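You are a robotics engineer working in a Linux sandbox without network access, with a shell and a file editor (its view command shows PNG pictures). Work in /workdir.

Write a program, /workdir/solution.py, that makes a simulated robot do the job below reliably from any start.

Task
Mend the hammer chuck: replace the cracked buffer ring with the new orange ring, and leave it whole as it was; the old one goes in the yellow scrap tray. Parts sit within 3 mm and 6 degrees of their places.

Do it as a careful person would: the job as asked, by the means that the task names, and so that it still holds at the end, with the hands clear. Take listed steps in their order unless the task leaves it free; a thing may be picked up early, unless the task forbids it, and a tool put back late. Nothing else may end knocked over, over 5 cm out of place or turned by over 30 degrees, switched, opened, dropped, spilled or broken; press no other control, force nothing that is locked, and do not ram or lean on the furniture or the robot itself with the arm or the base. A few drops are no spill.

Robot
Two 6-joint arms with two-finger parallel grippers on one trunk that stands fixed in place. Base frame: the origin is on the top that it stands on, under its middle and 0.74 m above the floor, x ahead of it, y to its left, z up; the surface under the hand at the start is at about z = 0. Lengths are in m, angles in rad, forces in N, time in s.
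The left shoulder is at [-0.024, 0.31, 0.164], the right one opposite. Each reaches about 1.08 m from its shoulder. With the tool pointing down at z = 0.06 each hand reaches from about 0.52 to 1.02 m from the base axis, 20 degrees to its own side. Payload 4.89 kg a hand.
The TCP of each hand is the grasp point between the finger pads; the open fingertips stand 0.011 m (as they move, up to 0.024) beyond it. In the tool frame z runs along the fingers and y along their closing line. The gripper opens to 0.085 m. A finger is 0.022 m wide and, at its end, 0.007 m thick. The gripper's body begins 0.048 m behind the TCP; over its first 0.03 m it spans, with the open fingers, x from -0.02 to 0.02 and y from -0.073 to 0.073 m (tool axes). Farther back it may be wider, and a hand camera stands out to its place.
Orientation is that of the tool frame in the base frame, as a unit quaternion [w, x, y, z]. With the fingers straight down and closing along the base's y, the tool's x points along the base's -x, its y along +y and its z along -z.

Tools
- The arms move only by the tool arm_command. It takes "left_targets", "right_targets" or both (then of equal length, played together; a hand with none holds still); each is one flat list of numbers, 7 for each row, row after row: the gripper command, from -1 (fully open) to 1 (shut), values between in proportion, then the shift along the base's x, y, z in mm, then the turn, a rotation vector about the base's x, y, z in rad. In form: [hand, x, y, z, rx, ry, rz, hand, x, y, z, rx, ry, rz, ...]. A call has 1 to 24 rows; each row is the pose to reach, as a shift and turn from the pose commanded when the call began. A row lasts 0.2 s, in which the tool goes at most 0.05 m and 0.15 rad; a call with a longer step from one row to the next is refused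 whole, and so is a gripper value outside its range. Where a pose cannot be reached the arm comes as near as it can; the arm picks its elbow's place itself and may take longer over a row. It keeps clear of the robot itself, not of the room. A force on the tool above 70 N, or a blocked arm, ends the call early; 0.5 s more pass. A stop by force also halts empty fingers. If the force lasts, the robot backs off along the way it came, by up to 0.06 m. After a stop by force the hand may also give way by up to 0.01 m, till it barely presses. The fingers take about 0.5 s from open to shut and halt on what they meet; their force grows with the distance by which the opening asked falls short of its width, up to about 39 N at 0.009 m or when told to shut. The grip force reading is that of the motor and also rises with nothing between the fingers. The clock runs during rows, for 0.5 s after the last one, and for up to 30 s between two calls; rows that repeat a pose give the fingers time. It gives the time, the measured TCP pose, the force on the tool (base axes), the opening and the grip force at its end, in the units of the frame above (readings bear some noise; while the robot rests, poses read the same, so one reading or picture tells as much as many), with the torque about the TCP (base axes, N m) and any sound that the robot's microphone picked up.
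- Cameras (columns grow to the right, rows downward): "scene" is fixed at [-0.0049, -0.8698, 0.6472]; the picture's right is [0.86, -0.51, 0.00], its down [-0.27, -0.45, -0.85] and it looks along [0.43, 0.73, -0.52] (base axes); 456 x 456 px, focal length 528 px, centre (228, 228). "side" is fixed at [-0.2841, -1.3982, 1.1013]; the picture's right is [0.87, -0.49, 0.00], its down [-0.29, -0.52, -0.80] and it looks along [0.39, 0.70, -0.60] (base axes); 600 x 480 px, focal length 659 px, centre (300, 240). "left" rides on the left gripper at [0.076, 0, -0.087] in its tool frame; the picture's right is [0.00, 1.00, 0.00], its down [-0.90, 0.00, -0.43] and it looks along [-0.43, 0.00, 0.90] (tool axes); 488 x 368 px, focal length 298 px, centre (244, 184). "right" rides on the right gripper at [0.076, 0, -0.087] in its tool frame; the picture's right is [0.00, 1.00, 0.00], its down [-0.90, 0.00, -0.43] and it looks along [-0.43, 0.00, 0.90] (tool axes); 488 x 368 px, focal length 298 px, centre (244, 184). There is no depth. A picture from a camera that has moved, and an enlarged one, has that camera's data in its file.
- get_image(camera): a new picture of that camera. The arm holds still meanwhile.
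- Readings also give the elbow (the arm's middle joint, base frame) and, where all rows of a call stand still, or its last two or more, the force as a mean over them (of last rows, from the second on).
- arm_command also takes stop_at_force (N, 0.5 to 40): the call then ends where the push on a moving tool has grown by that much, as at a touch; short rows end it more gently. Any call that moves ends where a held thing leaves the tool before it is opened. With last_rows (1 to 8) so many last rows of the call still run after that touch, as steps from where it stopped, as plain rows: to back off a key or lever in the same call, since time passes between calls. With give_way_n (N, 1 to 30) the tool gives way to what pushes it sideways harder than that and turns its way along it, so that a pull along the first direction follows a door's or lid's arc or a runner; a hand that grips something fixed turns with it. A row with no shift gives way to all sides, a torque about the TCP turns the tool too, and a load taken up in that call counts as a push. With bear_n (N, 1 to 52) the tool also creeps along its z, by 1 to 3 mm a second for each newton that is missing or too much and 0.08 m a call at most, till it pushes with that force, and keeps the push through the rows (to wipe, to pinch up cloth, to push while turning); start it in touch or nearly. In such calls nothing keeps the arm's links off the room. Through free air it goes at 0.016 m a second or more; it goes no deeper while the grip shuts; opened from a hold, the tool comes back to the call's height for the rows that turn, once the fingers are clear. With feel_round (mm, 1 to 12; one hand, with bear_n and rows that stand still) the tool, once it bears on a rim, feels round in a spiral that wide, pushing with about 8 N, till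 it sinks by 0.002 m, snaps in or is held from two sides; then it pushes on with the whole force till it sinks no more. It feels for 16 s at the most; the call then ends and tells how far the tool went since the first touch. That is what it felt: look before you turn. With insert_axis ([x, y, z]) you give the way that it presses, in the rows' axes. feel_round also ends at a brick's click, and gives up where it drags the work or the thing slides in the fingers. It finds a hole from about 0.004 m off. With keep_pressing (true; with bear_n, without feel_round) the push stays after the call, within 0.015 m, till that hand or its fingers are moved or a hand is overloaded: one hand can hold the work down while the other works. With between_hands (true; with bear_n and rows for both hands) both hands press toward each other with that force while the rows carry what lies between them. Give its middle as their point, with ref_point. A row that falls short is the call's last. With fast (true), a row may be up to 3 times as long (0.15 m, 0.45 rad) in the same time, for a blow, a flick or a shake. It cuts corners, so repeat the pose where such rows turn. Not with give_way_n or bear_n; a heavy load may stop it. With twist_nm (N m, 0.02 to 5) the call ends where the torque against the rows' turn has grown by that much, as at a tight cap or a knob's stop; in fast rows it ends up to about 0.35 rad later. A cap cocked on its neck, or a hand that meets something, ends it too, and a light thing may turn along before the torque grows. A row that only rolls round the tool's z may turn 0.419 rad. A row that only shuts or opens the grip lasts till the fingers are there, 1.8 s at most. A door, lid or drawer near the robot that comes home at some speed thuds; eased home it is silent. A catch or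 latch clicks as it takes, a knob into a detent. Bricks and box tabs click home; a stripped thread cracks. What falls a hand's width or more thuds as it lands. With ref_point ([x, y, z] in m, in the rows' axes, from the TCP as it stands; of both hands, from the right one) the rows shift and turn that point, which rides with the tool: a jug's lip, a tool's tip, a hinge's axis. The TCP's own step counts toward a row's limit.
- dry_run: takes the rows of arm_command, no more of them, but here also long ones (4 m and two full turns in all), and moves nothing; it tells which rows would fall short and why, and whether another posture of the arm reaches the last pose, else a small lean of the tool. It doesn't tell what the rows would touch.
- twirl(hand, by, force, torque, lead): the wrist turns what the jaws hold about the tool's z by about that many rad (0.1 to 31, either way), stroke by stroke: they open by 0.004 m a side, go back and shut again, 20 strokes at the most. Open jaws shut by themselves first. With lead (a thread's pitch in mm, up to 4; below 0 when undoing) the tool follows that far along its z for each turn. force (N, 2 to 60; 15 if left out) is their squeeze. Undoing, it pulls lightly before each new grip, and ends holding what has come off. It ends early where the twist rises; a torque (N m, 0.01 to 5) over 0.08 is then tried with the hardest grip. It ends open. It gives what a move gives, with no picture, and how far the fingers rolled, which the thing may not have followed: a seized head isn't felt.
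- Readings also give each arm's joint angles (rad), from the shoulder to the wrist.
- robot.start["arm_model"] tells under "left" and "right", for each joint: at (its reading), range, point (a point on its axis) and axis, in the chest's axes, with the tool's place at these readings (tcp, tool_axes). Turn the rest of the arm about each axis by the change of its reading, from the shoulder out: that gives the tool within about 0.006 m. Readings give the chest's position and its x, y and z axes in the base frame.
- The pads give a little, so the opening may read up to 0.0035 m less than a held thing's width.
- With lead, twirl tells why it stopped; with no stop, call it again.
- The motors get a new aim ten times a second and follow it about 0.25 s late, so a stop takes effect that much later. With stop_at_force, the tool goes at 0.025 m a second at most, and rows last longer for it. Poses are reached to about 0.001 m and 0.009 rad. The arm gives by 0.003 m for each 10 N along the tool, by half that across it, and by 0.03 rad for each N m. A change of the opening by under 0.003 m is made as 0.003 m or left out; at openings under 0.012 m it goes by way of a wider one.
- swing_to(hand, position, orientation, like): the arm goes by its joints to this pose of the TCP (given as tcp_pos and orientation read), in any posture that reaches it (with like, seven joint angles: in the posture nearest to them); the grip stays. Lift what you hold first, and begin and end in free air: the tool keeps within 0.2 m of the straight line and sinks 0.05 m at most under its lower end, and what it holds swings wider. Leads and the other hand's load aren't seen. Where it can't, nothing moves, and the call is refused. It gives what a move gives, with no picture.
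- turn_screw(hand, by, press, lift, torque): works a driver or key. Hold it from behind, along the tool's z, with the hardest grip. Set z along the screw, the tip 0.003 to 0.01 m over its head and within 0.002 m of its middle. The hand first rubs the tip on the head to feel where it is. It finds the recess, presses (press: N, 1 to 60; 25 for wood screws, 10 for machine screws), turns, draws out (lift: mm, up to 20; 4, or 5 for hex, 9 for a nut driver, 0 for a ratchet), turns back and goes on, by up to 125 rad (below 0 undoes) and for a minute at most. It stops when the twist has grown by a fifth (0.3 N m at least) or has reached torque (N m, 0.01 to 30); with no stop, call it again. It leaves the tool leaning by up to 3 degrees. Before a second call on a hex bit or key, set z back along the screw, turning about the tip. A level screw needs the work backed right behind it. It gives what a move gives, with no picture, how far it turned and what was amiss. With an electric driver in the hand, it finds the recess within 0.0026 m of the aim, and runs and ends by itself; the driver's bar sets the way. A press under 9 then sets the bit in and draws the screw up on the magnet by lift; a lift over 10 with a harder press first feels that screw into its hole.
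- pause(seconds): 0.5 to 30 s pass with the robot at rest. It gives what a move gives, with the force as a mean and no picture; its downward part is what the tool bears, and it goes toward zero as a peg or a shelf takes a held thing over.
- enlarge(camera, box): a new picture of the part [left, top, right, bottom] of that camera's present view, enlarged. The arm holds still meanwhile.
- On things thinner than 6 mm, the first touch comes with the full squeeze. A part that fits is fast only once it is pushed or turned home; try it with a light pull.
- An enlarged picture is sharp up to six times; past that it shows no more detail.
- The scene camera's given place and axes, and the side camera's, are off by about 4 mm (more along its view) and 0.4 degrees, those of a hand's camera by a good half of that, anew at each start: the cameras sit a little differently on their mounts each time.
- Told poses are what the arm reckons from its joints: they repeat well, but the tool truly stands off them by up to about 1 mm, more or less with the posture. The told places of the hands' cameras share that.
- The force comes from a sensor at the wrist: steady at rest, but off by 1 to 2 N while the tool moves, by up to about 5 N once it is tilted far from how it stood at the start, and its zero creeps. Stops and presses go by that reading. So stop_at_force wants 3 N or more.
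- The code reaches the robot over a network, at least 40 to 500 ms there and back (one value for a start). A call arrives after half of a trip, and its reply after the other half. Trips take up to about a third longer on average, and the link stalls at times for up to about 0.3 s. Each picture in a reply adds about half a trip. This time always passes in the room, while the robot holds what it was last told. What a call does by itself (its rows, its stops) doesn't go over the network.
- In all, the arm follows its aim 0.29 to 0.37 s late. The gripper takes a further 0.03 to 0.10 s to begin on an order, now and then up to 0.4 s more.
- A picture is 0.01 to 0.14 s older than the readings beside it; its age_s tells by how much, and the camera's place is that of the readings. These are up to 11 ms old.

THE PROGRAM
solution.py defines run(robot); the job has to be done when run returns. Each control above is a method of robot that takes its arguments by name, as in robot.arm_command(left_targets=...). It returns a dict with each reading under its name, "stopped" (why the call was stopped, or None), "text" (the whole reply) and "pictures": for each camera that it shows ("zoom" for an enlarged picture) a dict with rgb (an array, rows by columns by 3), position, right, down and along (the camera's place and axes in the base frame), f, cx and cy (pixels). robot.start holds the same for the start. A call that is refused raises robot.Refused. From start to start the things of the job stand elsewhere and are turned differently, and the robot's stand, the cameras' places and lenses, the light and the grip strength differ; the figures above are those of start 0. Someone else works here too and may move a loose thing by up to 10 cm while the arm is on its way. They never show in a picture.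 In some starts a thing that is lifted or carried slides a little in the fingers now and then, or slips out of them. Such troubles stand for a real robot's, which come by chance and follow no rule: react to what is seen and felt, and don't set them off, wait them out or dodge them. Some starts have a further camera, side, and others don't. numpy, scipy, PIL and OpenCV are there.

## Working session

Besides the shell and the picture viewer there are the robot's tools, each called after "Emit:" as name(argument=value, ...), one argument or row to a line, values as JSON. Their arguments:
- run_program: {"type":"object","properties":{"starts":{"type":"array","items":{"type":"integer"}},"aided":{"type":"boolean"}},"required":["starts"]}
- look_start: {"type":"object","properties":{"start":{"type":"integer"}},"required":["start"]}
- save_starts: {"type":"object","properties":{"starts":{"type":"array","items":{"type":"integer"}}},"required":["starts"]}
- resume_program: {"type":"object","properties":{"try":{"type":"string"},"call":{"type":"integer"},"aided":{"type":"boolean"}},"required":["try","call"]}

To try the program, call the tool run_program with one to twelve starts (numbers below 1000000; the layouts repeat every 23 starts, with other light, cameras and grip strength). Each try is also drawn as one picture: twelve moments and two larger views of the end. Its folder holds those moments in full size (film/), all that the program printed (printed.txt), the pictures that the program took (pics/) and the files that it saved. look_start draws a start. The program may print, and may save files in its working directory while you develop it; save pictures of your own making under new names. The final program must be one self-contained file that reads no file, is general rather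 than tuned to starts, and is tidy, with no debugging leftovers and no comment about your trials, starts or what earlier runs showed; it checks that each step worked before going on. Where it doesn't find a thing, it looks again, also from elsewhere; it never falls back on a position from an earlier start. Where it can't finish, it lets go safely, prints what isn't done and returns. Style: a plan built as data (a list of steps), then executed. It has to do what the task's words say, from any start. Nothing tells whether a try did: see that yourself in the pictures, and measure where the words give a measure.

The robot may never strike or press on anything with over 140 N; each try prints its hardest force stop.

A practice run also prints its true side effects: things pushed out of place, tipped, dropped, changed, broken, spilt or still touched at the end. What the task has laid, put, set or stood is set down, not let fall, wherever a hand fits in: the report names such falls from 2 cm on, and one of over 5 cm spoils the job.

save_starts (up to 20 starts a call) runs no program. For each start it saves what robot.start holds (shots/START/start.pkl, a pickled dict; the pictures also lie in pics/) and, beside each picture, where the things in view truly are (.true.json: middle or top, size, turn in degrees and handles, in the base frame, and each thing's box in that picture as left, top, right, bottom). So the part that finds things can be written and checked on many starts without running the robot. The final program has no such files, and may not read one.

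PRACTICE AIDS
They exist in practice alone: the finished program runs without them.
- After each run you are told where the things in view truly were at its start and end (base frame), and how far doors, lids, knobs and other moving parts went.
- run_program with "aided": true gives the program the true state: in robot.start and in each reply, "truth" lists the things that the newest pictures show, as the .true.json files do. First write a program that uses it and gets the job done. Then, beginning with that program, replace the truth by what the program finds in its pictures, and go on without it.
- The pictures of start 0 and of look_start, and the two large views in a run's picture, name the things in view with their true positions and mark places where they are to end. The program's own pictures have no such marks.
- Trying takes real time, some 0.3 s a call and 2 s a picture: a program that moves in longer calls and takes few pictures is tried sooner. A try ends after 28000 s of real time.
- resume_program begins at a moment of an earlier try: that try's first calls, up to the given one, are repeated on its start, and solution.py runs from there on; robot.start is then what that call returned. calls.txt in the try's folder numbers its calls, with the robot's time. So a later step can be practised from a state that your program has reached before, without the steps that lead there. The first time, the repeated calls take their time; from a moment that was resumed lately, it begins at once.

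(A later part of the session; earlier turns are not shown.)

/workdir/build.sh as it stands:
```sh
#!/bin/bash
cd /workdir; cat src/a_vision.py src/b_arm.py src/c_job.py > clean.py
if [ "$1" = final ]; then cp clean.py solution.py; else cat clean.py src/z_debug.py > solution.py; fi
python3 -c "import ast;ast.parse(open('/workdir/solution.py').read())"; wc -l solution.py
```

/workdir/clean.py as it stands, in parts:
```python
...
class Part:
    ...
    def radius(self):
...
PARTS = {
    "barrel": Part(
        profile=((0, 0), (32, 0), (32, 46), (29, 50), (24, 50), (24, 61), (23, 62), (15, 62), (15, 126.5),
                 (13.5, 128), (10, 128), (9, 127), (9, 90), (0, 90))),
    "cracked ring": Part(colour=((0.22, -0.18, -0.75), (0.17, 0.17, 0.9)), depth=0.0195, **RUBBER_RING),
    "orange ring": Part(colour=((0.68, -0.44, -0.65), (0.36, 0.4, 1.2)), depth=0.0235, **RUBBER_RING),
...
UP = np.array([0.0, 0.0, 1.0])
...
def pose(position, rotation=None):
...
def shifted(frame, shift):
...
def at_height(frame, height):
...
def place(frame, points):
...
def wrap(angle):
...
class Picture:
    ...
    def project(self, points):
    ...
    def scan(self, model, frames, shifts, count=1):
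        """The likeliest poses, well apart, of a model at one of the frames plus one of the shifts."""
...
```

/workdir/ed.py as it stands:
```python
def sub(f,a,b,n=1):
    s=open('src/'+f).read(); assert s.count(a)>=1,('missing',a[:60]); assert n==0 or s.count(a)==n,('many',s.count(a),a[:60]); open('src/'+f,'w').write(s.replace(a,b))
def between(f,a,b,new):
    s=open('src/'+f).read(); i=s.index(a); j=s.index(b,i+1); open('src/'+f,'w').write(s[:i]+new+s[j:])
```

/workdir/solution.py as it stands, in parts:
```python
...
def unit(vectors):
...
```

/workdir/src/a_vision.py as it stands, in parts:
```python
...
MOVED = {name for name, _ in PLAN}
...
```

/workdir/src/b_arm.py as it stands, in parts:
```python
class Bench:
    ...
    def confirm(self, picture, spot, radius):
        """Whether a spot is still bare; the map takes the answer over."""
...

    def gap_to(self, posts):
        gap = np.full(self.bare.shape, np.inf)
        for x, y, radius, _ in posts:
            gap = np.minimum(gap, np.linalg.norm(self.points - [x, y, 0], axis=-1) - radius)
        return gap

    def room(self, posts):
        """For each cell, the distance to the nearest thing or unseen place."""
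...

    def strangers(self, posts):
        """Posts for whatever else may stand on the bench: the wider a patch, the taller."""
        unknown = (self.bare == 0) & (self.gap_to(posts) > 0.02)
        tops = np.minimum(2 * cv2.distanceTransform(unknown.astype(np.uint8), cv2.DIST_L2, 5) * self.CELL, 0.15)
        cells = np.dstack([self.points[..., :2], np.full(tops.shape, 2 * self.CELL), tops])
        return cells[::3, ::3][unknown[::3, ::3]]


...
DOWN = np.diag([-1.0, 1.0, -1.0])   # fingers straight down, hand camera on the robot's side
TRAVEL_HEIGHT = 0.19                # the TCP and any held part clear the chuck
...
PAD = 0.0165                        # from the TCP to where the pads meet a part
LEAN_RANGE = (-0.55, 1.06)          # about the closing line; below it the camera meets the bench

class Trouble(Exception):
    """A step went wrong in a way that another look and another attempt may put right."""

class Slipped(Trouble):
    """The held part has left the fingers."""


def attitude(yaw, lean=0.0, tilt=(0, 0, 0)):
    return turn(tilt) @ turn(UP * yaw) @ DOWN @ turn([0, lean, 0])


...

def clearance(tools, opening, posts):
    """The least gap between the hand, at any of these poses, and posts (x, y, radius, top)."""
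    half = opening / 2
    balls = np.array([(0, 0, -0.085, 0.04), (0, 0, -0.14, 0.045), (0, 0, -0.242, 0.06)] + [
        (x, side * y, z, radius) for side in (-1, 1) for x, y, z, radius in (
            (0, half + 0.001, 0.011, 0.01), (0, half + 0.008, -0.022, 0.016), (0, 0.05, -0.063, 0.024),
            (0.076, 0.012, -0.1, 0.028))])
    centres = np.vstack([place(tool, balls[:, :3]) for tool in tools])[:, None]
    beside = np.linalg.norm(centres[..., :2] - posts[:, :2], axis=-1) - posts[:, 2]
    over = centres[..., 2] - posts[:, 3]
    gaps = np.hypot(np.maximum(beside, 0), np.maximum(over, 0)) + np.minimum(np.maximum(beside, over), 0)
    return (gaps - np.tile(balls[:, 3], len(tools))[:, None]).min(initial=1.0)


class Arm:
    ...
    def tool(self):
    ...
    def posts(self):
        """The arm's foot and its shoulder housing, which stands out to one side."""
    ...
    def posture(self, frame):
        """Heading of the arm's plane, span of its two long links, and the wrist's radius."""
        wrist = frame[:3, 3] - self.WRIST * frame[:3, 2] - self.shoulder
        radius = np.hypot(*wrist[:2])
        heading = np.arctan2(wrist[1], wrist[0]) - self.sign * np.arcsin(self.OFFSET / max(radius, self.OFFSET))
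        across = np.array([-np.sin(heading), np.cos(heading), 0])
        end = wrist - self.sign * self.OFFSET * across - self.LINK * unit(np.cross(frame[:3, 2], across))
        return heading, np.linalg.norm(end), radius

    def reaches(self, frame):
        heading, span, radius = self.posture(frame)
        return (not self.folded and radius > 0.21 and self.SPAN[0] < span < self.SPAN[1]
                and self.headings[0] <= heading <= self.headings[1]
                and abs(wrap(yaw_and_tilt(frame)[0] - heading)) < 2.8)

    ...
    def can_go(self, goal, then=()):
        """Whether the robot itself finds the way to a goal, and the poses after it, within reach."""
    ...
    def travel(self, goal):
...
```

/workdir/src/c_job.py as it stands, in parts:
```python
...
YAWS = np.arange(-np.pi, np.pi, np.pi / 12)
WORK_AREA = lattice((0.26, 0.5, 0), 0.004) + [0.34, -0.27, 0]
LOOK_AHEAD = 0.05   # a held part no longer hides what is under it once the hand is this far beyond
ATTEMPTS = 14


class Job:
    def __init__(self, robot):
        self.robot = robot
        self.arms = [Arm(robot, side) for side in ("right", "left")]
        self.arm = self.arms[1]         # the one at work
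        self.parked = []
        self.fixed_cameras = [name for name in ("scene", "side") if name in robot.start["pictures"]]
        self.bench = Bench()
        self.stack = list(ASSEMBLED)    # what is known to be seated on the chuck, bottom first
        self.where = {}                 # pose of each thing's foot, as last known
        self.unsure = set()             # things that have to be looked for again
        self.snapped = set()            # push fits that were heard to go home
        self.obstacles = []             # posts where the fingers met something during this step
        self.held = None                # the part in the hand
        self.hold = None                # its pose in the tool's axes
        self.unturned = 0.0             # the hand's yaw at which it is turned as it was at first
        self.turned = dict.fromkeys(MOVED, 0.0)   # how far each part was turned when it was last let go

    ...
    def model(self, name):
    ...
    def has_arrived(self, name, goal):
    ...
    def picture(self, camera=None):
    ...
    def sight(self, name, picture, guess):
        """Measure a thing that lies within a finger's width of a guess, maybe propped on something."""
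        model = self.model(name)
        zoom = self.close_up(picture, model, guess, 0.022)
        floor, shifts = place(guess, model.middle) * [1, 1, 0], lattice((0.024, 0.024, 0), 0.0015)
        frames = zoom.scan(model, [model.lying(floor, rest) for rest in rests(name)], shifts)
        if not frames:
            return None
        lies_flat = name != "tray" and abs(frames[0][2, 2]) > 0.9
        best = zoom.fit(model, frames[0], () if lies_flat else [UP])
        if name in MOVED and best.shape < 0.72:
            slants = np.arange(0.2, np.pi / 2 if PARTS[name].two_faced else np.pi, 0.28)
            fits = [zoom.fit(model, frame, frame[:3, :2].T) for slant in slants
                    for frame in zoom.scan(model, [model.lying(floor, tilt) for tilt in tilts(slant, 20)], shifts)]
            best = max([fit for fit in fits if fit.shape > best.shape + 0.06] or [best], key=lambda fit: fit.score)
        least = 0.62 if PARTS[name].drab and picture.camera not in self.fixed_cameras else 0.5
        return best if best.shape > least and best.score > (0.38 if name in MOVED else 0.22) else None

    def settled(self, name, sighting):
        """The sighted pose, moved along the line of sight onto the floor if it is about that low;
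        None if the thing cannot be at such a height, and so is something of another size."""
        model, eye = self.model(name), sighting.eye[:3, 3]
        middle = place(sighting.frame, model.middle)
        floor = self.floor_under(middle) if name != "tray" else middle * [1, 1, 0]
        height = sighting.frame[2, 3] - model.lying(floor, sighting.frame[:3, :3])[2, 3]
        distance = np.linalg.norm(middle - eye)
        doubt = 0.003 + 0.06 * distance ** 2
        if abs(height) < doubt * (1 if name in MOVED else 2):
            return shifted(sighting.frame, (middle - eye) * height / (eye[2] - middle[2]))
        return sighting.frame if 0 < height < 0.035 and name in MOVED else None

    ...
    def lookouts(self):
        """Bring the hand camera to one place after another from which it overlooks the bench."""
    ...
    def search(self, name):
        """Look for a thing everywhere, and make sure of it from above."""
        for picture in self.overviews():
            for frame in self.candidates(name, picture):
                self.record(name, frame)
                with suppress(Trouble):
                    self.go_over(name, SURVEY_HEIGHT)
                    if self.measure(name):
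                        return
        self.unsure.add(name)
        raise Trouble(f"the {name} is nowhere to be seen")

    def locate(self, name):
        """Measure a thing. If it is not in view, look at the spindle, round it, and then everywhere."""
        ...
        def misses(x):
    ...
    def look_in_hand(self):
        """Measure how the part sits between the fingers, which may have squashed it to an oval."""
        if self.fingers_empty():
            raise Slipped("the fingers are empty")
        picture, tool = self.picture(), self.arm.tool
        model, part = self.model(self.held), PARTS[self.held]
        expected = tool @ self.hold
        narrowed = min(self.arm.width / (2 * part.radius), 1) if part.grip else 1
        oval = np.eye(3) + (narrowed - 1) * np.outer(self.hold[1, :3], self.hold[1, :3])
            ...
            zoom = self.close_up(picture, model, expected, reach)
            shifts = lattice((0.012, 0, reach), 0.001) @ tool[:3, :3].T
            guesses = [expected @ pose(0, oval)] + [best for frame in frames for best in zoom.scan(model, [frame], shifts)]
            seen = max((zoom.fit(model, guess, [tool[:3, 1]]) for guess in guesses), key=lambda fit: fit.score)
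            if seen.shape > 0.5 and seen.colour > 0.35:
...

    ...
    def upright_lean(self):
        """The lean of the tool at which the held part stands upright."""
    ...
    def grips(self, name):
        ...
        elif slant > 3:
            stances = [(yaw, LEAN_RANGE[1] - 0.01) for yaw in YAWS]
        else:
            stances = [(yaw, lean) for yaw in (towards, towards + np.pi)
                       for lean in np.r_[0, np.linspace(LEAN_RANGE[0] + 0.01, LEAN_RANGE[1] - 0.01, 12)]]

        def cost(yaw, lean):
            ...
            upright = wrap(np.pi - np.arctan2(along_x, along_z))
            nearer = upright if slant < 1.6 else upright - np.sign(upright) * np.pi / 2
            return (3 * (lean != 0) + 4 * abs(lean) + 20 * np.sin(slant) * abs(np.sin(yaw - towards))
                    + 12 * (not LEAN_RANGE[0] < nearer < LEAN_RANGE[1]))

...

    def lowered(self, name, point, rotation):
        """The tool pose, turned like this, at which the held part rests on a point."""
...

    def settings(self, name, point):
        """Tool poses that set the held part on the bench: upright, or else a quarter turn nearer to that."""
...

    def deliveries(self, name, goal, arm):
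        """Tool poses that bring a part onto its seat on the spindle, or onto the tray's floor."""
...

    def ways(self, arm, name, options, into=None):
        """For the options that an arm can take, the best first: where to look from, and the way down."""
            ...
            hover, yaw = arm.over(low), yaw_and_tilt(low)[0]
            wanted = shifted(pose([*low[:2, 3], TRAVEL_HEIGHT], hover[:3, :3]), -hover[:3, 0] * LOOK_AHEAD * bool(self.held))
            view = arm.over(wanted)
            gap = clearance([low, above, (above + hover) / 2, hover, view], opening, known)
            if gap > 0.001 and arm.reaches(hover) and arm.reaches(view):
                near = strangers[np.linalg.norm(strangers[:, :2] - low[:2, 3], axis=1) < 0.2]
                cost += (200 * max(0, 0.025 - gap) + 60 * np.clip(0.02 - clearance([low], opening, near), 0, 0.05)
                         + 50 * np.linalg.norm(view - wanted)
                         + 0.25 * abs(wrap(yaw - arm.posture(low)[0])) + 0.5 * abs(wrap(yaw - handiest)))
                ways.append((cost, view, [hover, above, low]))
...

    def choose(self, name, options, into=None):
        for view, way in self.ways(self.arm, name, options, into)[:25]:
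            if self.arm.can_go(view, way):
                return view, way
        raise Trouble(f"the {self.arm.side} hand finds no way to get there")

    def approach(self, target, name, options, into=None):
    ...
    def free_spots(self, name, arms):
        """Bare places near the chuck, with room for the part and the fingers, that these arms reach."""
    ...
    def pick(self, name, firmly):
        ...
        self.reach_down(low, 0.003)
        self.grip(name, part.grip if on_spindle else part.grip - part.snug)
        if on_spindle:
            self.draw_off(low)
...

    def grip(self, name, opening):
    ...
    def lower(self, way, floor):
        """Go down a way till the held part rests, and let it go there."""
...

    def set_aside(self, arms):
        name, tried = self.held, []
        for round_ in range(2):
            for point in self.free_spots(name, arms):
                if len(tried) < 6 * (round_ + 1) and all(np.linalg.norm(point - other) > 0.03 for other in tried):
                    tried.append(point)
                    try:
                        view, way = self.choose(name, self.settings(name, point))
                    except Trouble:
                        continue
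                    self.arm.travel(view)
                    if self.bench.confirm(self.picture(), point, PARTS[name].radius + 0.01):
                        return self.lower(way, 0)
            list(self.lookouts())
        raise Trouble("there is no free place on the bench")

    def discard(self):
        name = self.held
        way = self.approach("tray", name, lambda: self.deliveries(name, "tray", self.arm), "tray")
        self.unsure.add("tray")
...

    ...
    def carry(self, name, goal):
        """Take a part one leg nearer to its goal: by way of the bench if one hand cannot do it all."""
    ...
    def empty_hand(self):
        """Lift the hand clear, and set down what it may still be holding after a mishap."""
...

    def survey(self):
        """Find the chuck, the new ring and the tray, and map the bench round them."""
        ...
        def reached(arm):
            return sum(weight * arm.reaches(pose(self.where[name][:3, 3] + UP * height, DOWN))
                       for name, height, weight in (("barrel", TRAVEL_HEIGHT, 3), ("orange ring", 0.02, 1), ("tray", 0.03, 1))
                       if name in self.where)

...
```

```bash
cd /workdir && cat > e2.py <<'EOF'
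from ed import *
sub('b_arm.py',"LEAN_RANGE = (-0.55, 1.06)          # about the closing line; below it the camera meets the bench",
 "LEAN_RANGE = (-0.55, 0.85)          # about the closing line; beyond it the camera or the wrist meets things")
sub('b_arm.py','''class Slipped(Trouble):
    """The held part has left the fingers."""
''','''class Slipped(Trouble):
    """The held part has left the fingers."""


class Missing(Trouble):
    """A thing was looked for from everywhere in vain."""
''')
sub('b_arm.py','''        """Heading of the arm's plane, span of its two long links, and the wrist's radius."""''',
 '''        """Heading of the arm's plane, end of the forearm from the shoulder, and the wrist's radius."""''')
sub('b_arm.py',"        return heading, np.linalg.norm(end), radius","        return heading, end, radius")
between('b_arm.py',"        heading, span, radius = self.posture(frame)","                and self.headings[0]",
'''        heading, end, radius = self.posture(frame)
        return (not self.folded and radius > 0.21 and end[2] > 0 and self.SPAN[0] < np.linalg.norm(end) < self.SPAN[1]
''')
sub('b_arm.py','''    def gap_to(self, posts):''','''    def was_bare(self, point):
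        cell = np.round((point - self.points[0, 0])[:2] / self.CELL).astype(int)
        return bool(all(cell >= 0) and all(cell < self.bare.shape) and self.bare[tuple(cell)])

    def gap_to(self, posts):''')
sub('b_arm.py','''def clearance(tools''','''def toppling(part, slant):
    """The cost of letting a part go at a slant: it rights itself, or falls on its side, or on its head."""
    safe = 0.75 * np.arctan2(part.radius, part.height / 2)
    return np.interp(abs(slant), (0, safe, safe + 0.1, 1.9, 2.0), (0, 6, 14, 14, 28))


def clearance(tools''')
sub('c_job.py','''        least = 0.62 if PARTS[name].drab and picture.camera not in self.fixed_cameras else 0.5
''','''        middle = place(best.frame, model.middle)
        past_fingers = picture.project(middle)[1] < 0.55 * picture.size[1]
        in_the_open = picture.camera in self.fixed_cameras or past_fingers and self.bench.was_bare(middle)
        least = 0.62 if PARTS[name].drab and not in_the_open else 0.5
''')
sub('c_job.py','''raise Trouble(f"the {name} is nowhere to be seen")''','''raise Missing(f"the {name} is nowhere to be seen")''')
sub('c_job.py','''            stances = [(yaw, LEAN_RANGE[1] - 0.01) for yaw in YAWS]''','''            stances = [(yaw, lean) for yaw in YAWS for lean in (0, *LEAN_RANGE)]''')
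sub('c_job.py','''            stances = [(yaw, lean) for yaw in (towards, towards + np.pi)
                       for lean in np.r_[0, np.linspace(LEAN_RANGE[0] + 0.01, LEAN_RANGE[1] - 0.01, 12)]]''',
'''            stances = [(yaw, lean) for yaw in (towards, towards + np.pi) for lean in LEANS]''')
sub('c_job.py','''            nearer = upright if slant < 1.6 else upright - np.sign(upright) * np.pi / 2
''','')
sub('c_job.py',"                    + 12 * (not LEAN_RANGE[0] < nearer < LEAN_RANGE[1]))","                    + toppling(part, upright - np.clip(upright, *LEAN_RANGE)))")
sub('c_job.py',"WORK_AREA =","LEANS = np.r_[0, np.linspace(*LEAN_RANGE, 11)]\nWORK_AREA =")
between('c_job.py',"    def settings(self","    def deliveries(",'''    def settings(self, name, point, slack):
        """Tool poses that set the held part on the bench as upright as can be, or worse by some slack."""
        upright = self.upright_lean()
        costs = {lean: toppling(PARTS[name], wrap(upright - lean)) + 4 * abs(lean)
                 for lean in ([upright] if abs(upright) < 0.35 else LEANS)}
        return [(self.lowered(name, point, attitude(yaw, lean)), cost) for lean, cost in costs.items()
                if cost <= min(costs.values()) + slack for yaw in self.unturned + YAWS]

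''')
between('c_job.py',"    def set_aside(self","    def discard(",'''    def set_aside(self, arms):
        """Put the held part on a bare place that these arms reach; look round for more if there is none."""
        name = self.held
        for slack in (4, 4, np.inf):
            tried = []
            for point in self.free_spots(name, arms):
                if len(tried) < 10 and all(np.linalg.norm(point - other) > 0.03 for other in tried):
                    tried.append(point)
                    try:
                        view, way = self.choose(name, self.settings(name, point, slack))
                    except Trouble:
                        continue
                    self.arm.travel(view)
                    if self.bench.confirm(self.picture(), point, PARTS[name].radius + 0.01):
                        return self.lower(way, 0)
            list(self.lookouts())
        raise Trouble("there is no free place on the bench")

''')
# stances that failed
sub('c_job.py','''        self.held = None                # the part in the hand
''','''        self.stance = np.eye(4)         # the tool pose last chosen to grip or to deliver in
        self.failed = []                # those in which this step went wrong
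        self.held = None                # the part in the hand
''')
sub('c_job.py','''            if self.arm.can_go(view, way):
                return view, way
''','''            if self.arm.can_go(view, way):
                self.stance = way[-1]
                return view, way
''')
sub('c_job.py','''                         + 50 * np.linalg.norm(view - wanted)
''','''                         + 50 * np.linalg.norm(view - wanted) + 4 * self.failures(low)
''')
sub('c_job.py','''    def ways(self, arm''','''    def failures(self, tool):
        """How often this step went wrong at about this tool pose."""
        return sum(np.allclose(tool[:3, :3], other[:3, :3], atol=0.3)
                   and np.allclose(tool[:2, 3], other[:2, 3], atol=0.025) for other in self.failed)

    def ways(self, arm''')
sub('c_job.py',"low[:2, 3], axis=1) < 0.2]","low[:2, 3], axis=1) < 0.3]")
sub('c_job.py',"        self.grip(name, part.grip if on_spindle else part.grip - part.snug)\n",
'''        share = 1 if not on_spindle else 0.25 if len(self.failed) > 1 else 0   # an oval ring binds on the spindle
        self.grip(name, part.grip - share * part.snug)
''')
between('c_job.py',"        self.obstacles = []\n        for attempt in range(ATTEMPTS):","    def survey(",'''        self.obstacles, self.failed, searches = [], [], 0
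        for attempt in range(ATTEMPTS):
            try:
                if attempt:
                    self.empty_hand()
                    for thing in sorted(self.unsure & {"barrel", "tray"}) + [name]:
                        self.locate(thing)
                    if self.has_arrived(name, goal):
                        return
                self.carry(name, goal)
            except Trouble as trouble:
                print(f"{name}: {trouble}")
                self.failed.append(self.stance)
                searches += isinstance(trouble, Missing)
                if searches == SEARCHES:
                    break
        raise Trouble(f"the {name} could not be brought to the {goal}")

''')
sub('c_job.py',"ATTEMPTS = 14\n","ATTEMPTS = 14       # at one step\nSEARCHES = 3        # in vain, before a thing is given up\n")
sub('c_job.py','''            return sum(weight * arm.reaches(pose(self.where[name][:3, 3] + UP * height, DOWN))
                       for name, height, weight in (("barrel", TRAVEL_HEIGHT, 3), ("orange ring", 0.02, 1), ("tray", 0.03, 1))
                       if name in self.where)''','''            needs = (("barrel", TRAVEL_HEIGHT, 3), ("orange ring", 0.02, 1), ("tray", 0.03, 1))
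            return sum(weight * arm.reaches(pose(self.where[name][:3, 3] + UP * height, DOWN))
                       for name, height, weight in needs if name in self.where)''')
sub('c_job.py','''            guesses = [expected @ pose(0, oval)] + [best for frame in frames for best in zoom.scan(model, [frame], shifts)]
''','''            guesses = [best for frame in frames for best in zoom.scan(model, [frame], shifts)]
            guesses.append(expected @ pose(0, oval))
''')
sub('c_job.py','''            wanted = shifted(pose([*low[:2, 3], TRAVEL_HEIGHT], hover[:3, :3]), -hover[:3, 0] * LOOK_AHEAD * bool(self.held))
''','''            ahead = -hover[:3, 0] * (LOOK_AHEAD if self.held else 0)
            wanted = pose(at_height(low, TRAVEL_HEIGHT)[:3, 3] + ahead, hover[:3, :3])
''')
EOF
python3 e2.py && ./build.sh && awk 'length>120{print FILENAME": "FNR}' src/[abc]*.py; python3 -m pyflakes clean.py 2>&1 | head; cat rep.py | head -40
```

```text
1430 solution.py
src/c_job.py: 284
python3.13: No module named pyflakes
import sys,glob,re
for d in sorted(glob.glob(f'/workdir/runs/{sys.argv[1]}_start*'),key=lambda x:int(x.split('start')[-1])):
    L=open(d+'/log.txt').read().split('\n'); print('==',d.split('/')[-1])
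    for l in L:
        if re.search(sys.argv[2],l): print('  ',l[:int(sys.argv[3]) if len(sys.argv)>3 else 150])
```

```bash
cd /workdir && cat > e3.py <<'EOF'
from ed import *
between('b_arm.py',"    def was_bare(","    def gap_to(","")
sub('b_arm.py','''    def strangers(self''','''    def is_open(self, point, posts):
        """Whether the bench was bare at a point, with no known thing there."""
        near = np.linalg.norm((self.points - point)[..., :2], axis=-1) < self.CELL
        return bool(self.room(posts)[near].max(initial=0) > 0)

    def strangers(self''')
between('c_job.py',"        middle = place(best.frame, model.middle)\n","    def settled(",'''        if best.shape < 0.5 or best.score < (0.38 if name in MOVED else 0.22):
            return None
        if best.shape < 0.62 and PARTS[name].drab and picture.camera not in self.fixed_cameras:
            middle = place(best.frame, model.middle)
            on_fingers = picture.project(middle)[1] > 0.55 * picture.size[1]
            if on_fingers or not self.bench.is_open(middle, self.posts(name)):
                return None
        return best

''')
EOF
python3 e3.py; ./build.sh; sed -n 270,296p src/c_job.py; awk 'length>120{print FILENAME": "FNR}' src/[abc]*.py
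```

```text
1434 solution.py
        heading = arm.posture(arm.tool)[0]
        for offset, beyond in ((0, 0), (-1.1, 0.05), (-2.3, 0), (1.1, 0.05), (2.3, 0)):
            frame = arm.over(pose(self.middle(name) + turn(UP * (heading + offset)) @ [beyond, 0, 0],
                                  attitude(heading + offset)))
            if arm.reaches(frame) and clearance([frame], arm.opening, self.posts()) > 0.01 and arm.can_go(frame):
                arm.travel(frame)
                views.append(self.sight(name, self.picture(), self.where[name]))
        views = [view for view in views if view]
        if len(views) < 2:
            raise Trouble(f"the {name} could not be seen from several sides")
        seen = [place(np.linalg.inv(view.eye) @ view.frame, model.middle) for view in views]

        def misses(x):
            mount = pose(x[:3], turn(x[3:6]))
            return [point - place(np.linalg.inv(view.eye @ mount), x[6:]) for view, point in zip(views, seen)]

        def weighted(x):
            sideways = [(miss - 0.8 * unit(point) * (miss @ unit(point))) / 0.0003 for miss, point in zip(misses(x), seen)]
            return np.r_[np.ravel(sideways), x[:3] / 0.003, x[3:6] / 0.005, (x[8] - self.middle(name)[2]) / 0.0007]

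        solution = least_squares(weighted, np.r_[np.zeros(6), self.middle(name)], loss="soft_l1", x_scale=1e-3).x
        if np.abs(weighted(solution)[:-7]).max() > 5:
            raise Trouble(f"the {name} moved while it was measured")
        arm.mount = pose(solution[:3], turn(solution[3:6]))

    def look_in_hand(self):
        """Measure how the part sits between the fingers, which may have squashed it to an oval."""
src/c_job.py: 287
```

```bash
cd /workdir && cat > e4.py <<'EOF'
from ed import *
sub('c_job.py','''            sideways = [(miss - 0.8 * unit(point) * (miss @ unit(point))) / 0.0003 for miss, point in zip(misses(x), seen)]
''','''            sideways = [(miss - 0.8 * ray * (miss @ ray)) / 0.0003 for miss, ray in zip(misses(x), map(unit, seen))]
''')
EOF
python3 e4.py; ./build.sh; awk 'length>120{print FILENAME": "FNR}' src/[abc]*.py; grep -c "DROP" solution.py
```

```text
1434 solution.py
0
```

Emit:
run_program(
  starts=[32,49,50,51,52,53],
  aided=true,
)

```text
start 32: the program ran to its end; ended at 503 s after 323 calls; force stops 0; side effects: none; picture: runs/039_start32/film.png
truly, at the start (base frame, m): hammer nose barrel middle [0.402, -0.203, 0.064], turned -131.0 degrees; orange ring middle [0.278, -0.335, 0.007], turned -141.0 degrees; grey grip sleeve middle [0.402, -0.203, 0.083], turned -131.0 degrees; black dust cap middle [0.402, -0.203, 0.12], turned -131.0 degrees; scrap tray top [0.471, -0.37, 0.004], turned -90.0 degrees; gearbox end cover middle [0.503, -0.6, 0.008], turned -90.0 degrees; short bronze ring gear middle [0.416, -0.6, 0.007], turned -90.0 degrees; yellow scrap tray middle [0.471, -0.37, 0.015], turned -90.0 degrees; tall black ring gear middle [0.326, -0.6, 0.01], turned -90.0 degrees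; upper drill shell middle [0.392, 0.118, 0.012], turned -90.0 degrees; large ball bearing middle [0.426, -0.73, 0.005], turned -90.0 degrees; hammer chuck leaflet middle [0.644, -0.255, 0.133], turned -90.0 degrees; gearbox housing middle [0.336, -0.72, 0.038], turned -90.0 degrees; drill battery middle [0.259, 0.165, 0.024], turned -90.0 degrees; mixer gearbox leaflet middle [0.648, -0.845, 0.133], turned -90.0 degrees; grey terminal block middle [0.491, 0.215, 0.015], turned -90.0 degrees
truly, at the end (base frame, m): hammer nose barrel middle [0.402, -0.203, 0.064], turned -131.0 degrees; orange ring middle [0.402, -0.203, 0.069], turned -142.0 degrees; grey grip sleeve middle [0.402, -0.203, 0.083], turned -131.0 degrees; black dust cap middle [0.402, -0.203, 0.12], turned -128.0 degrees; cracked buffer ring middle [0.472, -0.368, 0.011], turned -129.0 degrees; scrap tray top [0.472, -0.37, 0.004], turned -90.0 degrees; hammer chuck leaflet middle [0.644, -0.255, 0.133], turned -90.0 degrees; yellow scrap tray middle [0.472, -0.37, 0.015], turned -90.0 degrees; upper drill shell middle [0.392, 0.118, 0.012], turned -90.0 degrees
orange ring: it slipped out of the fingers
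The chuck is mended and the cracked ring lies in the scrap tray.
calls 323 clock 503.3 cpu 39

start 49: the program ran to its end; ended at 477 s after 286 calls; force stops 0; side effects: none; picture: runs/039_start49/film.png
truly, at the start (base frame, m): hammer nose barrel middle [0.381, -0.355, 0.064], turned -127.0 degrees; orange ring middle [0.36, -0.529, 0.007], turned -161.0 degrees; grey grip sleeve middle [0.381, -0.355, 0.083], turned -127.0 degrees; black dust cap middle [0.381, -0.355, 0.12], turned -127.0 degrees; scrap tray top [0.169, -0.598, 0.004], turned -174.0 degrees; cordless drill leaflet middle [0.637, 0.145, 0.133], turned -90.0 degrees; grey terminal block middle [0.491, 0.015, 0.015], turned -90.0 degrees; green control board middle [0.491, 0.075, 0.016], turned -90.0 degrees; blue capacitor middle [0.491, 0.13, 0.015], turned -90.0 degrees; upper drill shell middle [0.392, -0.082, 0.012], turned -90.0 degrees; hammer chuck leaflet middle [0.628, -0.346, 0.133], turned -90.0 degrees; yellow scrap tray middle [0.169, -0.598, 0.015], turned -174.0 degrees; drill motor middle [0.494, 0.21, 0.018], turned -90.0 degrees; lower drill shell middle [0.337, 0.116, 0.018], turned -90.0 degrees; short bronze ring gear middle [0.416, -0.8, 0.007], turned -90.0 degrees; tall black ring gear middle [0.326, -0.8, 0.01], turned -90.0 degrees
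truly, at the end (base frame, m): hammer nose barrel middle [0.381, -0.355, 0.064], turned -127.0 degrees; orange ring middle [0.381, -0.355, 0.069], turned -159.0 degrees; grey grip sleeve middle [0.381, -0.355, 0.083], turned -127.0 degrees; black dust cap middle [0.381, -0.355, 0.12], turned -127.0 degrees; cracked buffer ring middle [0.168, -0.598, 0.011], turned 118.0 degrees; scrap tray top [0.169, -0.598, 0.004], turned -174.0 degrees; hammer chuck leaflet middle [0.628, -0.346, 0.133], turned -90.0 degrees; drill motor middle [0.494, 0.21, 0.018], turned -90.0 degrees; cordless drill leaflet middle [0.637, 0.145, 0.133], turned -90.0 degrees; blue capacitor middle [0.491, 0.13, 0.015], turned -90.0 degrees; lower drill shell middle [0.337, 0.116, 0.018], turned -90.0 degrees; green control board middle [0.491, 0.075, 0.016], turned -90.0 degrees; trigger switch middle [0.251, 0.338, 0.016], turned -90.0 degrees; upper drill shell middle [0.392, -0.082, 0.012], turned -90.0 degrees; grey terminal block middle [0.491, 0.015, 0.015], turned -90.0 degrees
The chuck is mended and the cracked ring lies in the scrap tray.
calls 286 clock 477.0 cpu 34

start 50: the program ran to its end; ended at 601 s after 362 calls; force stops 0; side effects: none; picture: runs/039_start50/film.png
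truly, at the start (base frame, m): hammer nose barrel middle [0.291, -0.41, 0.064], turned -87.0 degrees; orange ring middle [0.293, -0.28, 0.007], turned -45.0 degrees; grey grip sleeve middle [0.291, -0.41, 0.083], turned -87.0 degrees; black dust cap middle [0.291, -0.41, 0.12], turned -87.0 degrees; scrap tray top [0.421, -0.47, 0.004], turned -90.0 degrees; gearbox housing middle [0.286, -0.82, 0.038], turned -90.0 degrees; large ball bearing middle [0.376, -0.83, 0.005], turned -90.0 degrees; short bronze ring gear middle [0.366, -0.7, 0.007], turned -90.0 degrees; tall black ring gear middle [0.276, -0.7, 0.01], turned -90.0 degrees; upper drill shell middle [0.342, 0.018, 0.012], turned -90.0 degrees; mixer gearbox leaflet middle [0.598, -0.945, 0.133], turned -90.0 degrees; gearbox end cover middle [0.453, -0.7, 0.008], turned -90.0 degrees; output carrier middle [0.446, -1.062, 0.034], turned -90.0 degrees; grey terminal block middle [0.441, 0.115, 0.015], turned -90.0 degrees; hammer chuck leaflet middle [0.586, -0.348, 0.133], turned -88.0 degrees; green control board middle [0.441, 0.175, 0.016], turned -90.0 degrees
truly, at the end (base frame, m): hammer nose barrel middle [0.29, -0.411, 0.064], turned -86.0 degrees; orange ring middle [0.29, -0.411, 0.069], turned -32.0 degrees; grey grip sleeve middle [0.29, -0.411, 0.083], turned -86.0 degrees; black dust cap middle [0.29, -0.411, 0.12], turned -86.0 degrees; cracked buffer ring middle [0.42, -0.471, 0.011], turned 99.0 degrees; scrap tray top [0.421, -0.47, 0.004], turned -90.0 degrees; cordless drill leaflet middle [0.587, 0.245, 0.133], turned -90.0 degrees; blue capacitor middle [0.441, 0.23, 0.015], turned -90.0 degrees; green control board middle [0.441, 0.175, 0.016], turned -90.0 degrees; yellow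 scrap tray middle [0.421, -0.47, 0.015], turned -90.0 degrees; lower drill shell middle [0.287, 0.216, 0.018], turned -90.0 degrees; grey terminal block middle [0.441, 0.115, 0.015], turned -90.0 degrees; hammer chuck leaflet middle [0.586, -0.348, 0.133], turned -88.0 degrees; upper drill shell middle [0.342, 0.018, 0.012], turned -90.0 degrees; tall black ring gear middle [0.276, -0.7, 0.01], turned -90.0 degrees; short bronze ring gear middle [0.366, -0.7, 0.007], turned -90.0 degrees
cracked ring: the fingers are empty
orange ring: it is not seen between the fingers
orange ring: it sits badly in the fingers
orange ring: it is not seen between the fingers
The chuck is mended and the cracked ring lies in the scrap tray.
calls 362 clock 601.1 cpu 53

start 51: the program ran to its end; ended at 823 s after 484 calls; force stops 0; side effects: none; picture: runs/039_start51/film.png
truly, at the start (base frame, m): hammer nose barrel middle [0.429, -0.356, 0.064], turned -142.0 degrees; orange ring middle [0.261, -0.429, 0.007], turned 131.0 degrees; grey grip sleeve middle [0.429, -0.356, 0.083], turned -142.0 degrees; black dust cap middle [0.429, -0.356, 0.12], turned -142.0 degrees; scrap tray top [0.471, -0.52, 0.004], turned -90.0 degrees; grey terminal block middle [0.491, 0.065, 0.015], turned -90.0 degrees; cordless drill leaflet middle [0.637, 0.195, 0.133], turned -90.0 degrees; upper drill shell middle [0.392, -0.032, 0.012], turned -90.0 degrees; green control board middle [0.491, 0.125, 0.016], turned -90.0 degrees; blue capacitor middle [0.491, 0.18, 0.015], turned -90.0 degrees; yellow scrap tray middle [0.471, -0.52, 0.015], turned -90.0 degrees; hammer chuck leaflet middle [0.643, -0.387, 0.133], turned -89.0 degrees; lower drill shell middle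 [0.337, 0.166, 0.018], turned -90.0 degrees; gearbox end cover middle [0.503, -0.75, 0.008], turned -90.0 degrees; short bronze ring gear middle [0.416, -0.75, 0.007], turned -90.0 degrees; drill motor middle [0.494, 0.26, 0.018], turned -90.0 degrees
truly, at the end (base frame, m): hammer nose barrel middle [0.429, -0.356, 0.064], turned -142.0 degrees; orange ring middle [0.429, -0.357, 0.069], turned 160.0 degrees; grey grip sleeve middle [0.429, -0.356, 0.083], turned -143.0 degrees; black dust cap middle [0.429, -0.356, 0.12], turned -142.0 degrees; cracked buffer ring middle [0.472, -0.52, 0.011], turned 172.0 degrees; scrap tray top [0.471, -0.52, 0.004], turned -90.0 degrees; hammer chuck leaflet middle [0.643, -0.387, 0.133], turned -89.0 degrees; drill motor middle [0.494, 0.26, 0.018], turned -90.0 degrees; cordless drill leaflet middle [0.637, 0.195, 0.133], turned -90.0 degrees; blue capacitor middle [0.491, 0.18, 0.015], turned -90.0 degrees; yellow scrap tray middle [0.471, -0.52, 0.015], turned -90.0 degrees; lower drill shell middle [0.337, 0.166, 0.018], turned -90.0 degrees; green control board middle [0.491, 0.125, 0.016], turned -90.0 degrees; grey terminal block middle [0.491, 0.065, 0.015], turned -90.0 degrees; trigger switch middle [0.251, 0.388, 0.016], turned -90.0 degrees; drill battery middle [0.259, 0.015, 0.024], turned -90.0 degrees
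orange ring: it sits badly in the fingers
orange ring: it does not go over the tip of the spindle
orange ring: it sits badly in the fingers
orange ring: it does not go over the tip of the spindle
orange ring: it sits badly in the fingers
The chuck is mended and the cracked ring lies in the scrap tray.
calls 484 clock 823.0 cpu 68

start 52: the program ran to its end; ended at 412 s after 293 calls; force stops 0; side effects: none; picture: runs/039_start52/film.png
truly, at the start (base frame, m): hammer nose barrel middle [0.401, -0.134, 0.064], turned -124.0 degrees; orange ring middle [0.191, -0.266, 0.007], turned 131.0 degrees; grey grip sleeve middle [0.401, -0.134, 0.083], turned -124.0 degrees; black dust cap middle [0.401, -0.134, 0.12], turned -124.0 degrees; scrap tray top [0.405, -0.319, 0.004], turned -132.0 degrees; upper drill shell middle [0.392, 0.118, 0.012], turned -90.0 degrees; gearbox end cover middle [0.503, -0.6, 0.008], turned -90.0 degrees; short bronze ring gear middle [0.416, -0.6, 0.007], turned -90.0 degrees; hammer chuck leaflet middle [0.612, -0.22, 0.133], turned -87.0 degrees; drill battery middle [0.259, 0.165, 0.024], turned -90.0 degrees; yellow scrap tray middle [0.405, -0.319, 0.015], turned -132.0 degrees; tall black ring gear middle [0.326, -0.6, 0.01], turned -90.0 degrees; grey terminal block middle [0.491, 0.215, 0.015], turned -90.0 degrees
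truly, at the end (base frame, m): hammer nose barrel middle [0.4, -0.133, 0.064], turned -124.0 degrees; orange ring middle [0.4, -0.134, 0.069], turned 124.0 degrees; grey grip sleeve middle [0.401, -0.133, 0.083], turned -125.0 degrees; black dust cap middle [0.4, -0.133, 0.12], turned -125.0 degrees; cracked buffer ring middle [0.404, -0.32, 0.011], turned 131.0 degrees; scrap tray top [0.405, -0.319, 0.004], turned -132.0 degrees; hammer chuck leaflet middle [0.612, -0.22, 0.133], turned -87.0 degrees; yellow scrap tray middle [0.405, -0.319, 0.015], turned -132.0 degrees; upper drill shell middle [0.392, 0.118, 0.012], turned -90.0 degrees
orange ring: it is not seen between the fingers
The chuck is mended and the cracked ring lies in the scrap tray.
calls 293 clock 411.7 cpu 36

start 53: the program ran to its end; ended at 469 s after 308 calls; force stops 0; side effects: none; picture: runs/039_start53/film.png
truly, at the start (base frame, m): hammer nose barrel middle [0.222, -0.178, 0.064], turned -95.0 degrees; orange ring middle [0.336, -0.209, 0.007], turned 109.0 degrees; grey grip sleeve middle [0.222, -0.178, 0.083], turned -95.0 degrees; black dust cap middle [0.222, -0.178, 0.12], turned -95.0 degrees; scrap tray top [0.277, -0.381, 0.004], turned 156.0 degrees; hammer chuck leaflet middle [0.545, -0.22, 0.133], turned -91.0 degrees; gearbox end cover middle [0.403, -0.6, 0.008], turned -90.0 degrees; short bronze ring gear middle [0.316, -0.6, 0.007], turned -90.0 degrees; large ball bearing middle [0.326, -0.73, 0.005], turned -90.0 degrees; upper drill shell middle [0.292, 0.118, 0.012], turned -90.0 degrees; mixer gearbox leaflet middle [0.548, -0.845, 0.133], turned -90.0 degrees; yellow scrap tray middle [0.277, -0.381, 0.015], turned 156.0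 degrees; grey terminal block middle [0.391, 0.215, 0.015], turned -90.0 degrees
truly, at the end (base frame, m): hammer nose barrel middle [0.222, -0.178, 0.064], turned -96.0 degrees; orange ring middle [0.222, -0.178, 0.069], turned 112.0 degrees; grey grip sleeve middle [0.222, -0.178, 0.083], turned -96.0 degrees; black dust cap middle [0.222, -0.178, 0.12], turned -97.0 degrees; cracked buffer ring middle [0.275, -0.379, 0.011], turned -46.0 degrees; scrap tray top [0.277, -0.381, 0.004], turned 156.0 degrees; yellow scrap tray middle [0.277, -0.381, 0.015], turned 156.0 degrees; hammer chuck leaflet middle [0.545, -0.22, 0.133], turned -91.0 degrees; upper drill shell middle [0.292, 0.118, 0.012], turned -90.0 degrees
The chuck is mended and the cracked ring lies in the scrap tray.
calls 308 clock 468.6 cpu 37
```

```bash
cd /workdir && awk '/^bring \[.cracked/{f=1} /^bring \[.orange/{f=0} f' runs/039_start51/log.txt | grep -v "^fit\|get_image\|enlarge\|^choose\|dry" | cut -c1-150 | head -110
```

```text
bring ['cracked ring', 'tray'] (None, 'right') 3.0s
take_over [] (None, 'right') 0.0s
   #149 t256 r (470.8 -520.5 190.0) F [0.0, -0.1, 0.1] w61.9 gf0.0   
   #151 t260 r (288.8 -447.5 189.6) F [0.3, -0.6, 0.4] w62.4 gf0.1   
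spot ['orange ring'] True (261.6 -429.8 7.0) az1.00 ERR(0.6 -0.8 0.0) tilt0 1 0.2s
   #155 t263 r (288.9 -431.1 190.5) F [-0.1, -0.3, 0.4] w61.9 gf0.0   
spot ['orange ring'] True (261.3 -429.9 7.0) az1.00 ERR(0.3 -0.9 0.0) tilt0 1 0.2s
   #158 t270 r (266.4 -430.2 74.7) F [-0.5, -0.8, 0.5] w61.9 gf0.0 {'stop_at_force': 7}  
spot ['orange ring'] True (260.8 -429.4 7.0) az1.00 ERR(-0.2 -0.4 0.0) tilt0 1 0.2s
   #161 t272 r (265.8 -429.5 74.9) F [-0.8, -1.2, 0.4] w61.9 gf0.0   
   #162 t276 r (265.1 -429.1 25.2) F [-0.6, -1.1, 0.5] w61.9 gf0.1 {'stop_at_force': 7}  
   #163 t278 r (265.2 -429.1 25.2) F [-0.8, -0.9, 2.6] w43.9 gf2.7   
   #164 t283 r (265.4 -428.8 189.7) F [-0.9, -1.0, -0.1] w43.9 gf2.2   
   #165 t284 r (290.0 -430.9 189.8) F [-0.4, -0.5, 0.4] w43.9 gf2.0   
look_in_hand [] orange ring hold (-2.7 -0.2 25.3) lean 17.0 w43.9 ERR(0.4 -0.2 -0.2) tilt17 0.6s
pick ['orange ring'] (None, 'right') 1.5s
look_in_hand [] orange ring hold (-2.7 -0.3 25.3) lean 17.1 w43.9 ERR(0.4 -0.2 -0.2) tilt17 0.6s
slide_on [] TROUBLE it sits badly in the fingers
   #170 t289 r (290.5 -430.1 189.7) F [-0.1, -0.4, 0.1] w43.9 gf2.1   
   #171 t291 r (290.2 -429.9 190.5) F [-0.5, -0.3, 0.3] w29.5 gf28.3   
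look_in_hand [] orange ring hold (-3.8 -0.4 28.4) lean 17.7 w29.5 ERR(-0.8 -0.1 0.3) tilt17 0.6s
   #175 t296 r (324.6 -229.7 189.9) F [0.0, -1.0, 0.3] w29.5 gf27.5   
confirm [] True 0.0s
   #177 t298 r (275.5 -229.7 189.6) F [0.3, -0.5, 0.3] w29.5 gf27.7   
   #178 t304 r (275.1 -230.0 78.1) F [-0.6, -0.8, 0.3] w29.5 gf27.1 {'stop_at_force': 8}  
   #179 t309 r (274.7 -229.6 27.4) F [-0.3, -0.7, 1.0] w29.5 gf26.9 {'stop_at_force': 4} stopped in row 21 (right hand): the force on the tool changed
   #180 t310 r (274.6 -229.6 27.3) F [-0.4, -0.9, 0.5] w60.5 gf0.0   
   #181 t315 r (274.1 -229.5 190.3) F [-0.5, -0.8, 0.0] w60.5 gf0.1   
   #182 t317 r (275.2 -229.0 190.6) F [-0.5, -0.3, 0.5] w60.5 gf0.0   
set_aside [] (None, 'right') 0.2s
spot ['orange ring'] True (269.5 -230.4 7.0) az1.00 ERR(0.5 -0.4 0.0) tilt0 1 0.2s
take_over [] (None, 'right') 0.0s
   #185 t320 r (275.1 -229.0 190.6) F [-0.4, -0.6, 0.6] w60.5 gf0.0   
   #187 t322 r (270.0 -230.8 189.5) F [0.4, -0.2, 0.6] w60.5 gf0.0   
spot ['orange ring'] True (269.7 -230.4 7.0) az1.00 ERR(0.7 -0.4 0.0) tilt0 1 0.2s
   #190 t329 r (269.1 -230.5 73.6) F [-0.3, -0.4, 0.5] w63.1 gf0.0 {'stop_at_force': 7}  
spot ['orange ring'] True (269.3 -230.2 7.0) az1.00 ERR(0.3 -0.2 0.0) tilt0 1 0.2s
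   #193 t332 r (269.2 -230.6 73.5) F [0.0, -0.2, 0.1] w63.1 gf0.2   
   #194 t336 r (269.9 -229.6 23.2) F [0.3, -0.3, 0.8] w63.1 gf0.0 {'stop_at_force': 7}  
   #195 t338 r (270.0 -229.7 24.0) F [0.1, 0.0, 2.6] w44.4 gf2.3   
   #196 t342 r (269.1 -229.8 189.7) F [-0.1, -0.3, -0.1] w43.9 gf1.9   
   #197 t344 r (270.8 -229.4 189.7) F [-0.2, 0.0, 0.1] w43.9 gf1.3   
look_in_hand [] orange ring hold (1.6 -0.4 23.3) lean -0.8 w43.9 ERR(0.6 0.2 -0.4) tilt1 0.6s
pick ['orange ring'] (None, 'right') 1.2s
look_in_hand [] orange ring hold (1.6 -0.4 23.2) lean -0.8 w43.9 ERR(0.6 0.2 -0.5) tilt1 0.6s
   #203 t350 r (478.7 -356.7 190.0) F [-0.1, 0.1, 0.2] w43.9 gf1.6   
spot ['barrel'] True (429.1 -356.5 64.0) az1.00 ERR(0.1 -0.5 0.0) tilt0 1 0.2s
look_in_hand [] orange ring hold (1.5 -0.3 23.2) lean -0.7 w43.9 ERR(0.8 0.2 -0.8) tilt0 0.7s
   #208 t355 r (430.7 -356.0 189.4) F [0.1, 0.0, 0.4] w43.9 gf2.1   
   #209 t357 r (430.5 -356.8 160.2) F [-0.3, -0.1, 0.9] w43.9 gf2.1   
   #210 t358 r (431.3 -356.0 158.8) F [-0.1, -0.3, 0.6] w43.9 gf1.8   
   #211 t361 r (430.7 -355.9 142.9) F [0.1, 2.5, 6.3] w46.1 gf5.7 {'stop_at_force': 12}  
   #212 t363 r (430.7 -355.8 142.9) F [-0.2, -0.2, 1.0] w48.0 gf0.3   
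look_in_hand [] orange ring hold (2.1 -0.7 21.4) lean -15.7 w48.0 ERR(0.5 -0.6 -0.3) tilt16 0.6s
   #215 t367 r (427.5 -356.2 136.5) F [0.1, 0.0, 0.6] w48.0 gf0.0 {'stop_at_force': 6}  
look_in_hand [] orange ring hold (-1.4 -0.1 15.0) lean -18.9 w48.0 ERR(-0.2 -0.3 -0.1) tilt19 0.6s
   #218 t372 r (426.3 -356.3 132.7) F [0.0, -0.3, 0.8] w48.0 gf0.1 {'stop_at_force': 6}  
look_in_hand [] orange ring hold (-2.6 -0.1 11.2) lean -19.0 w48.0 ERR(-0.2 -0.4 -0.1) tilt19 0.7s
   #221 t376 r (423.8 -356.5 128.3) F [-0.2, -0.1, 0.7] w48.0 gf0.0 {'stop_at_force': 6}  
look_in_hand [] orange ring hold (-5.0 0.1 6.7) lean -19.0 w48.0 ERR(-0.1 -0.4 -0.2) tilt19 0.6s
work_over [] TROUBLE it does not go over the tip of the spindle
slide_on [] TROUBLE it does not go over the tip of the spindle
   #224 t382 r (423.7 -356.3 189.6) F [-0.1, -0.3, 0.3] w48.0 gf0.1 {'stop_at_force': 8}  
   #225 t383 r (423.5 -356.6 190.5) F [-0.1, 0.0, 0.2] w48.0 gf0.2   
   #226 t385 r (423.5 -356.6 190.5) F [-0.1, -0.2, 0.3] w0.0 gf25.1   
   #227 t387 r (423.5 -356.6 190.5) F [0.0, 0.1, 0.0] w60.0 gf0.1   
spot_on_spindle ['orange ring'] True (430.2 -356.9 129.3) az0.96 ERR(-0.8 -0.9 1.3) tilt17 1 0.7s
take_over [] (None, 'right') 0.0s
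   #230 t391 r (423.5 -356.6 190.5) F [0.0, 0.0, 0.1] w62.9 gf0.0   
   #232 t393 r (431.2 -356.7 190.3) F [-0.3, -0.1, 0.4] w62.9 gf0.1   
spot_on_spindle ['orange ring'] True (430.7 -356.6 129.1) az0.96 ERR(-0.3 -0.6 1.1) tilt17 1 0.6s
   #235 t396 r (429.8 -356.9 189.2) F [0.1, -0.2, 0.1] w62.9 gf0.0   
   #236 t400 r (430.8 -356.7 145.9) F [0.1, -0.1, 0.4] w62.9 gf0.0 {'stop_at_force': 7}  
   #237 t402 r (430.9 -356.5 146.0) F [0.4, 0.8, 0.9] w48.5 gf6.4   
   #238 t405 r (431.3 -356.1 189.4) F [0.1, -0.2, -0.3] w46.3 gf0.6 {'stop_at_force': 8}  
   #239 t407 r (431.2 -356.3 190.2) F [0.2, -0.4, -0.1] w46.3 gf0.8   
   #240 t408 r (431.4 -356.4 190.3) F [0.1, -0.1, -0.5] w43.9 gf1.4   
look_in_hand [] orange ring hold (2.0 -0.5 28.7) lean -15.4 w43.9 ERR(-0.4 -0.2 -0.3) tilt16 0.6s
pick ['orange ring'] (None, 'right') 1.3s
look_in_hand [] orange ring hold (2.0 -0.5 28.7) lean -15.5 w43.9 ERR(-0.4 -0.2 -0.3) tilt16 0.6s
slide_on [] TROUBLE it sits badly in the fingers
   #245 t413 r (431.4 -356.4 189.9) F [0.3, -0.1, -0.4] w29.5 gf27.8   
look_in_hand [] orange ring hold (2.0 -0.4 31.9) lean -15.6 w29.5 ERR(-0.3 -0.1 0.3) tilt16 0.6s
   #249 t418 r (304.0 -256.4 190.3) F [0.3, -0.4, 0.5] w29.5 gf28.0   
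confirm [] True 0.0s
   #251 t420 r (264.5 -225.8 189.9) F [0.4, -0.5, 0.2] w29.5 gf27.7   
   #252 t426 r (265.1 -225.7 83.0) F [0.1, 0.4, 0.7] w29.5 gf27.5 {'stop_at_force': 8}  
   #253 t430 r (265.1 -226.4 31.7) F [0.6, 0.5, 1.1] w29.5 gf27.7 {'stop_at_force': 4} stopped in row 21 (right hand): the force on the tool changed b
   #254 t432 r (265.1 -226.4 31.7) F [0.5, 0.4, 0.9] w60.5 gf0.1   
   #255 t436 r (264.4 -225.9 190.1) F [-0.1, 0.2, 0.2] w60.5 gf0.0   
   #256 t438 r (265.6 -226.3 190.0) F [-0.3, -0.2, 0.7] w60.5 gf0.1   
set_aside [] (None, 'right') 0.2s
spot ['orange ring'] True (270.8 -231.6 7.0) az1.00 ERR(0.8 -0.6 0.0) tilt0 1 0.2s
take_over [] (None, 'right') 0.0s
   #259 t441 r (265.7 -226.4 190.1) F [-0.7, -0.2, 0.7] w60.5 gf0.0   
   #261 t444 r (270.7 -231.9 189.9) F [-0.5, -0.2, 0.5] w60.5 gf0.0   
spot ['orange ring'] True (270.6 -231.8 7.0) az1.00 ERR(0.6 -0.8 0.0) tilt0 1 0.2s
   #264 t450 r (270.3 -232.2 73.3) F [-0.1, 0.2, 0.7] w60.5 gf0.0 {'stop_at_force': 7}  
spot ['orange ring'] True (270.4 -231.3 7.0) az1.00 ERR(0.4 -0.3 0.0) tilt0 1 0.2s
   #267 t453 r (271.1 -231.3 73.3) F [-0.2, -0.4, 0.6] w60.5 gf0.0   
   #268 t457 r (270.1 -230.9 23.8) F [-0.3, -0.4, 0.4] w60.5 gf0.0 {'stop_at_force': 7}  
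   #269 t459 r (270.0 -230.9 24.2) F [-0.6, -0.3, 2.2] w44.4 gf2.4   
   #270 t464 r (269.8 -230.8 189.3) F [-0.3, 0.0, -0.3] w44.4 gf1.6   
look_in_hand [] orange ring hold (-0.5 -0.0 24.2) lean -0.4 w44.4 ERR(-0.2 -0.1 -0.1) tilt0 0.6s
pick ['orange ring'] (None, 'right') 1.3s
look_in_hand [] orange ring hold (-0.5 0.0 24.2) lean -0.4 w44.4 ERR(-0.3 -0.0 -0.1) tilt0 0.7s
   #276 t471 r (465.2 -391.7 190.3) F [0.0, -0.3, -0.1] w44.4 gf2.0   
spot ['barrel'] True (429.2 -356.4 64.0) az1.00 ERR(0.2 -0.4 0.0) tilt0 1 0.2s
look_in_hand [] orange ring hold (-0.2 0.1 24.0) lean -0.2 w44.4 ERR(-0.2 0.4 -0.3) tilt0 0.7s
   #281 t475 r (429.0 -356.1 190.1) F [0.0, -0.4, 0.0] w44.4 gf1.5   
```

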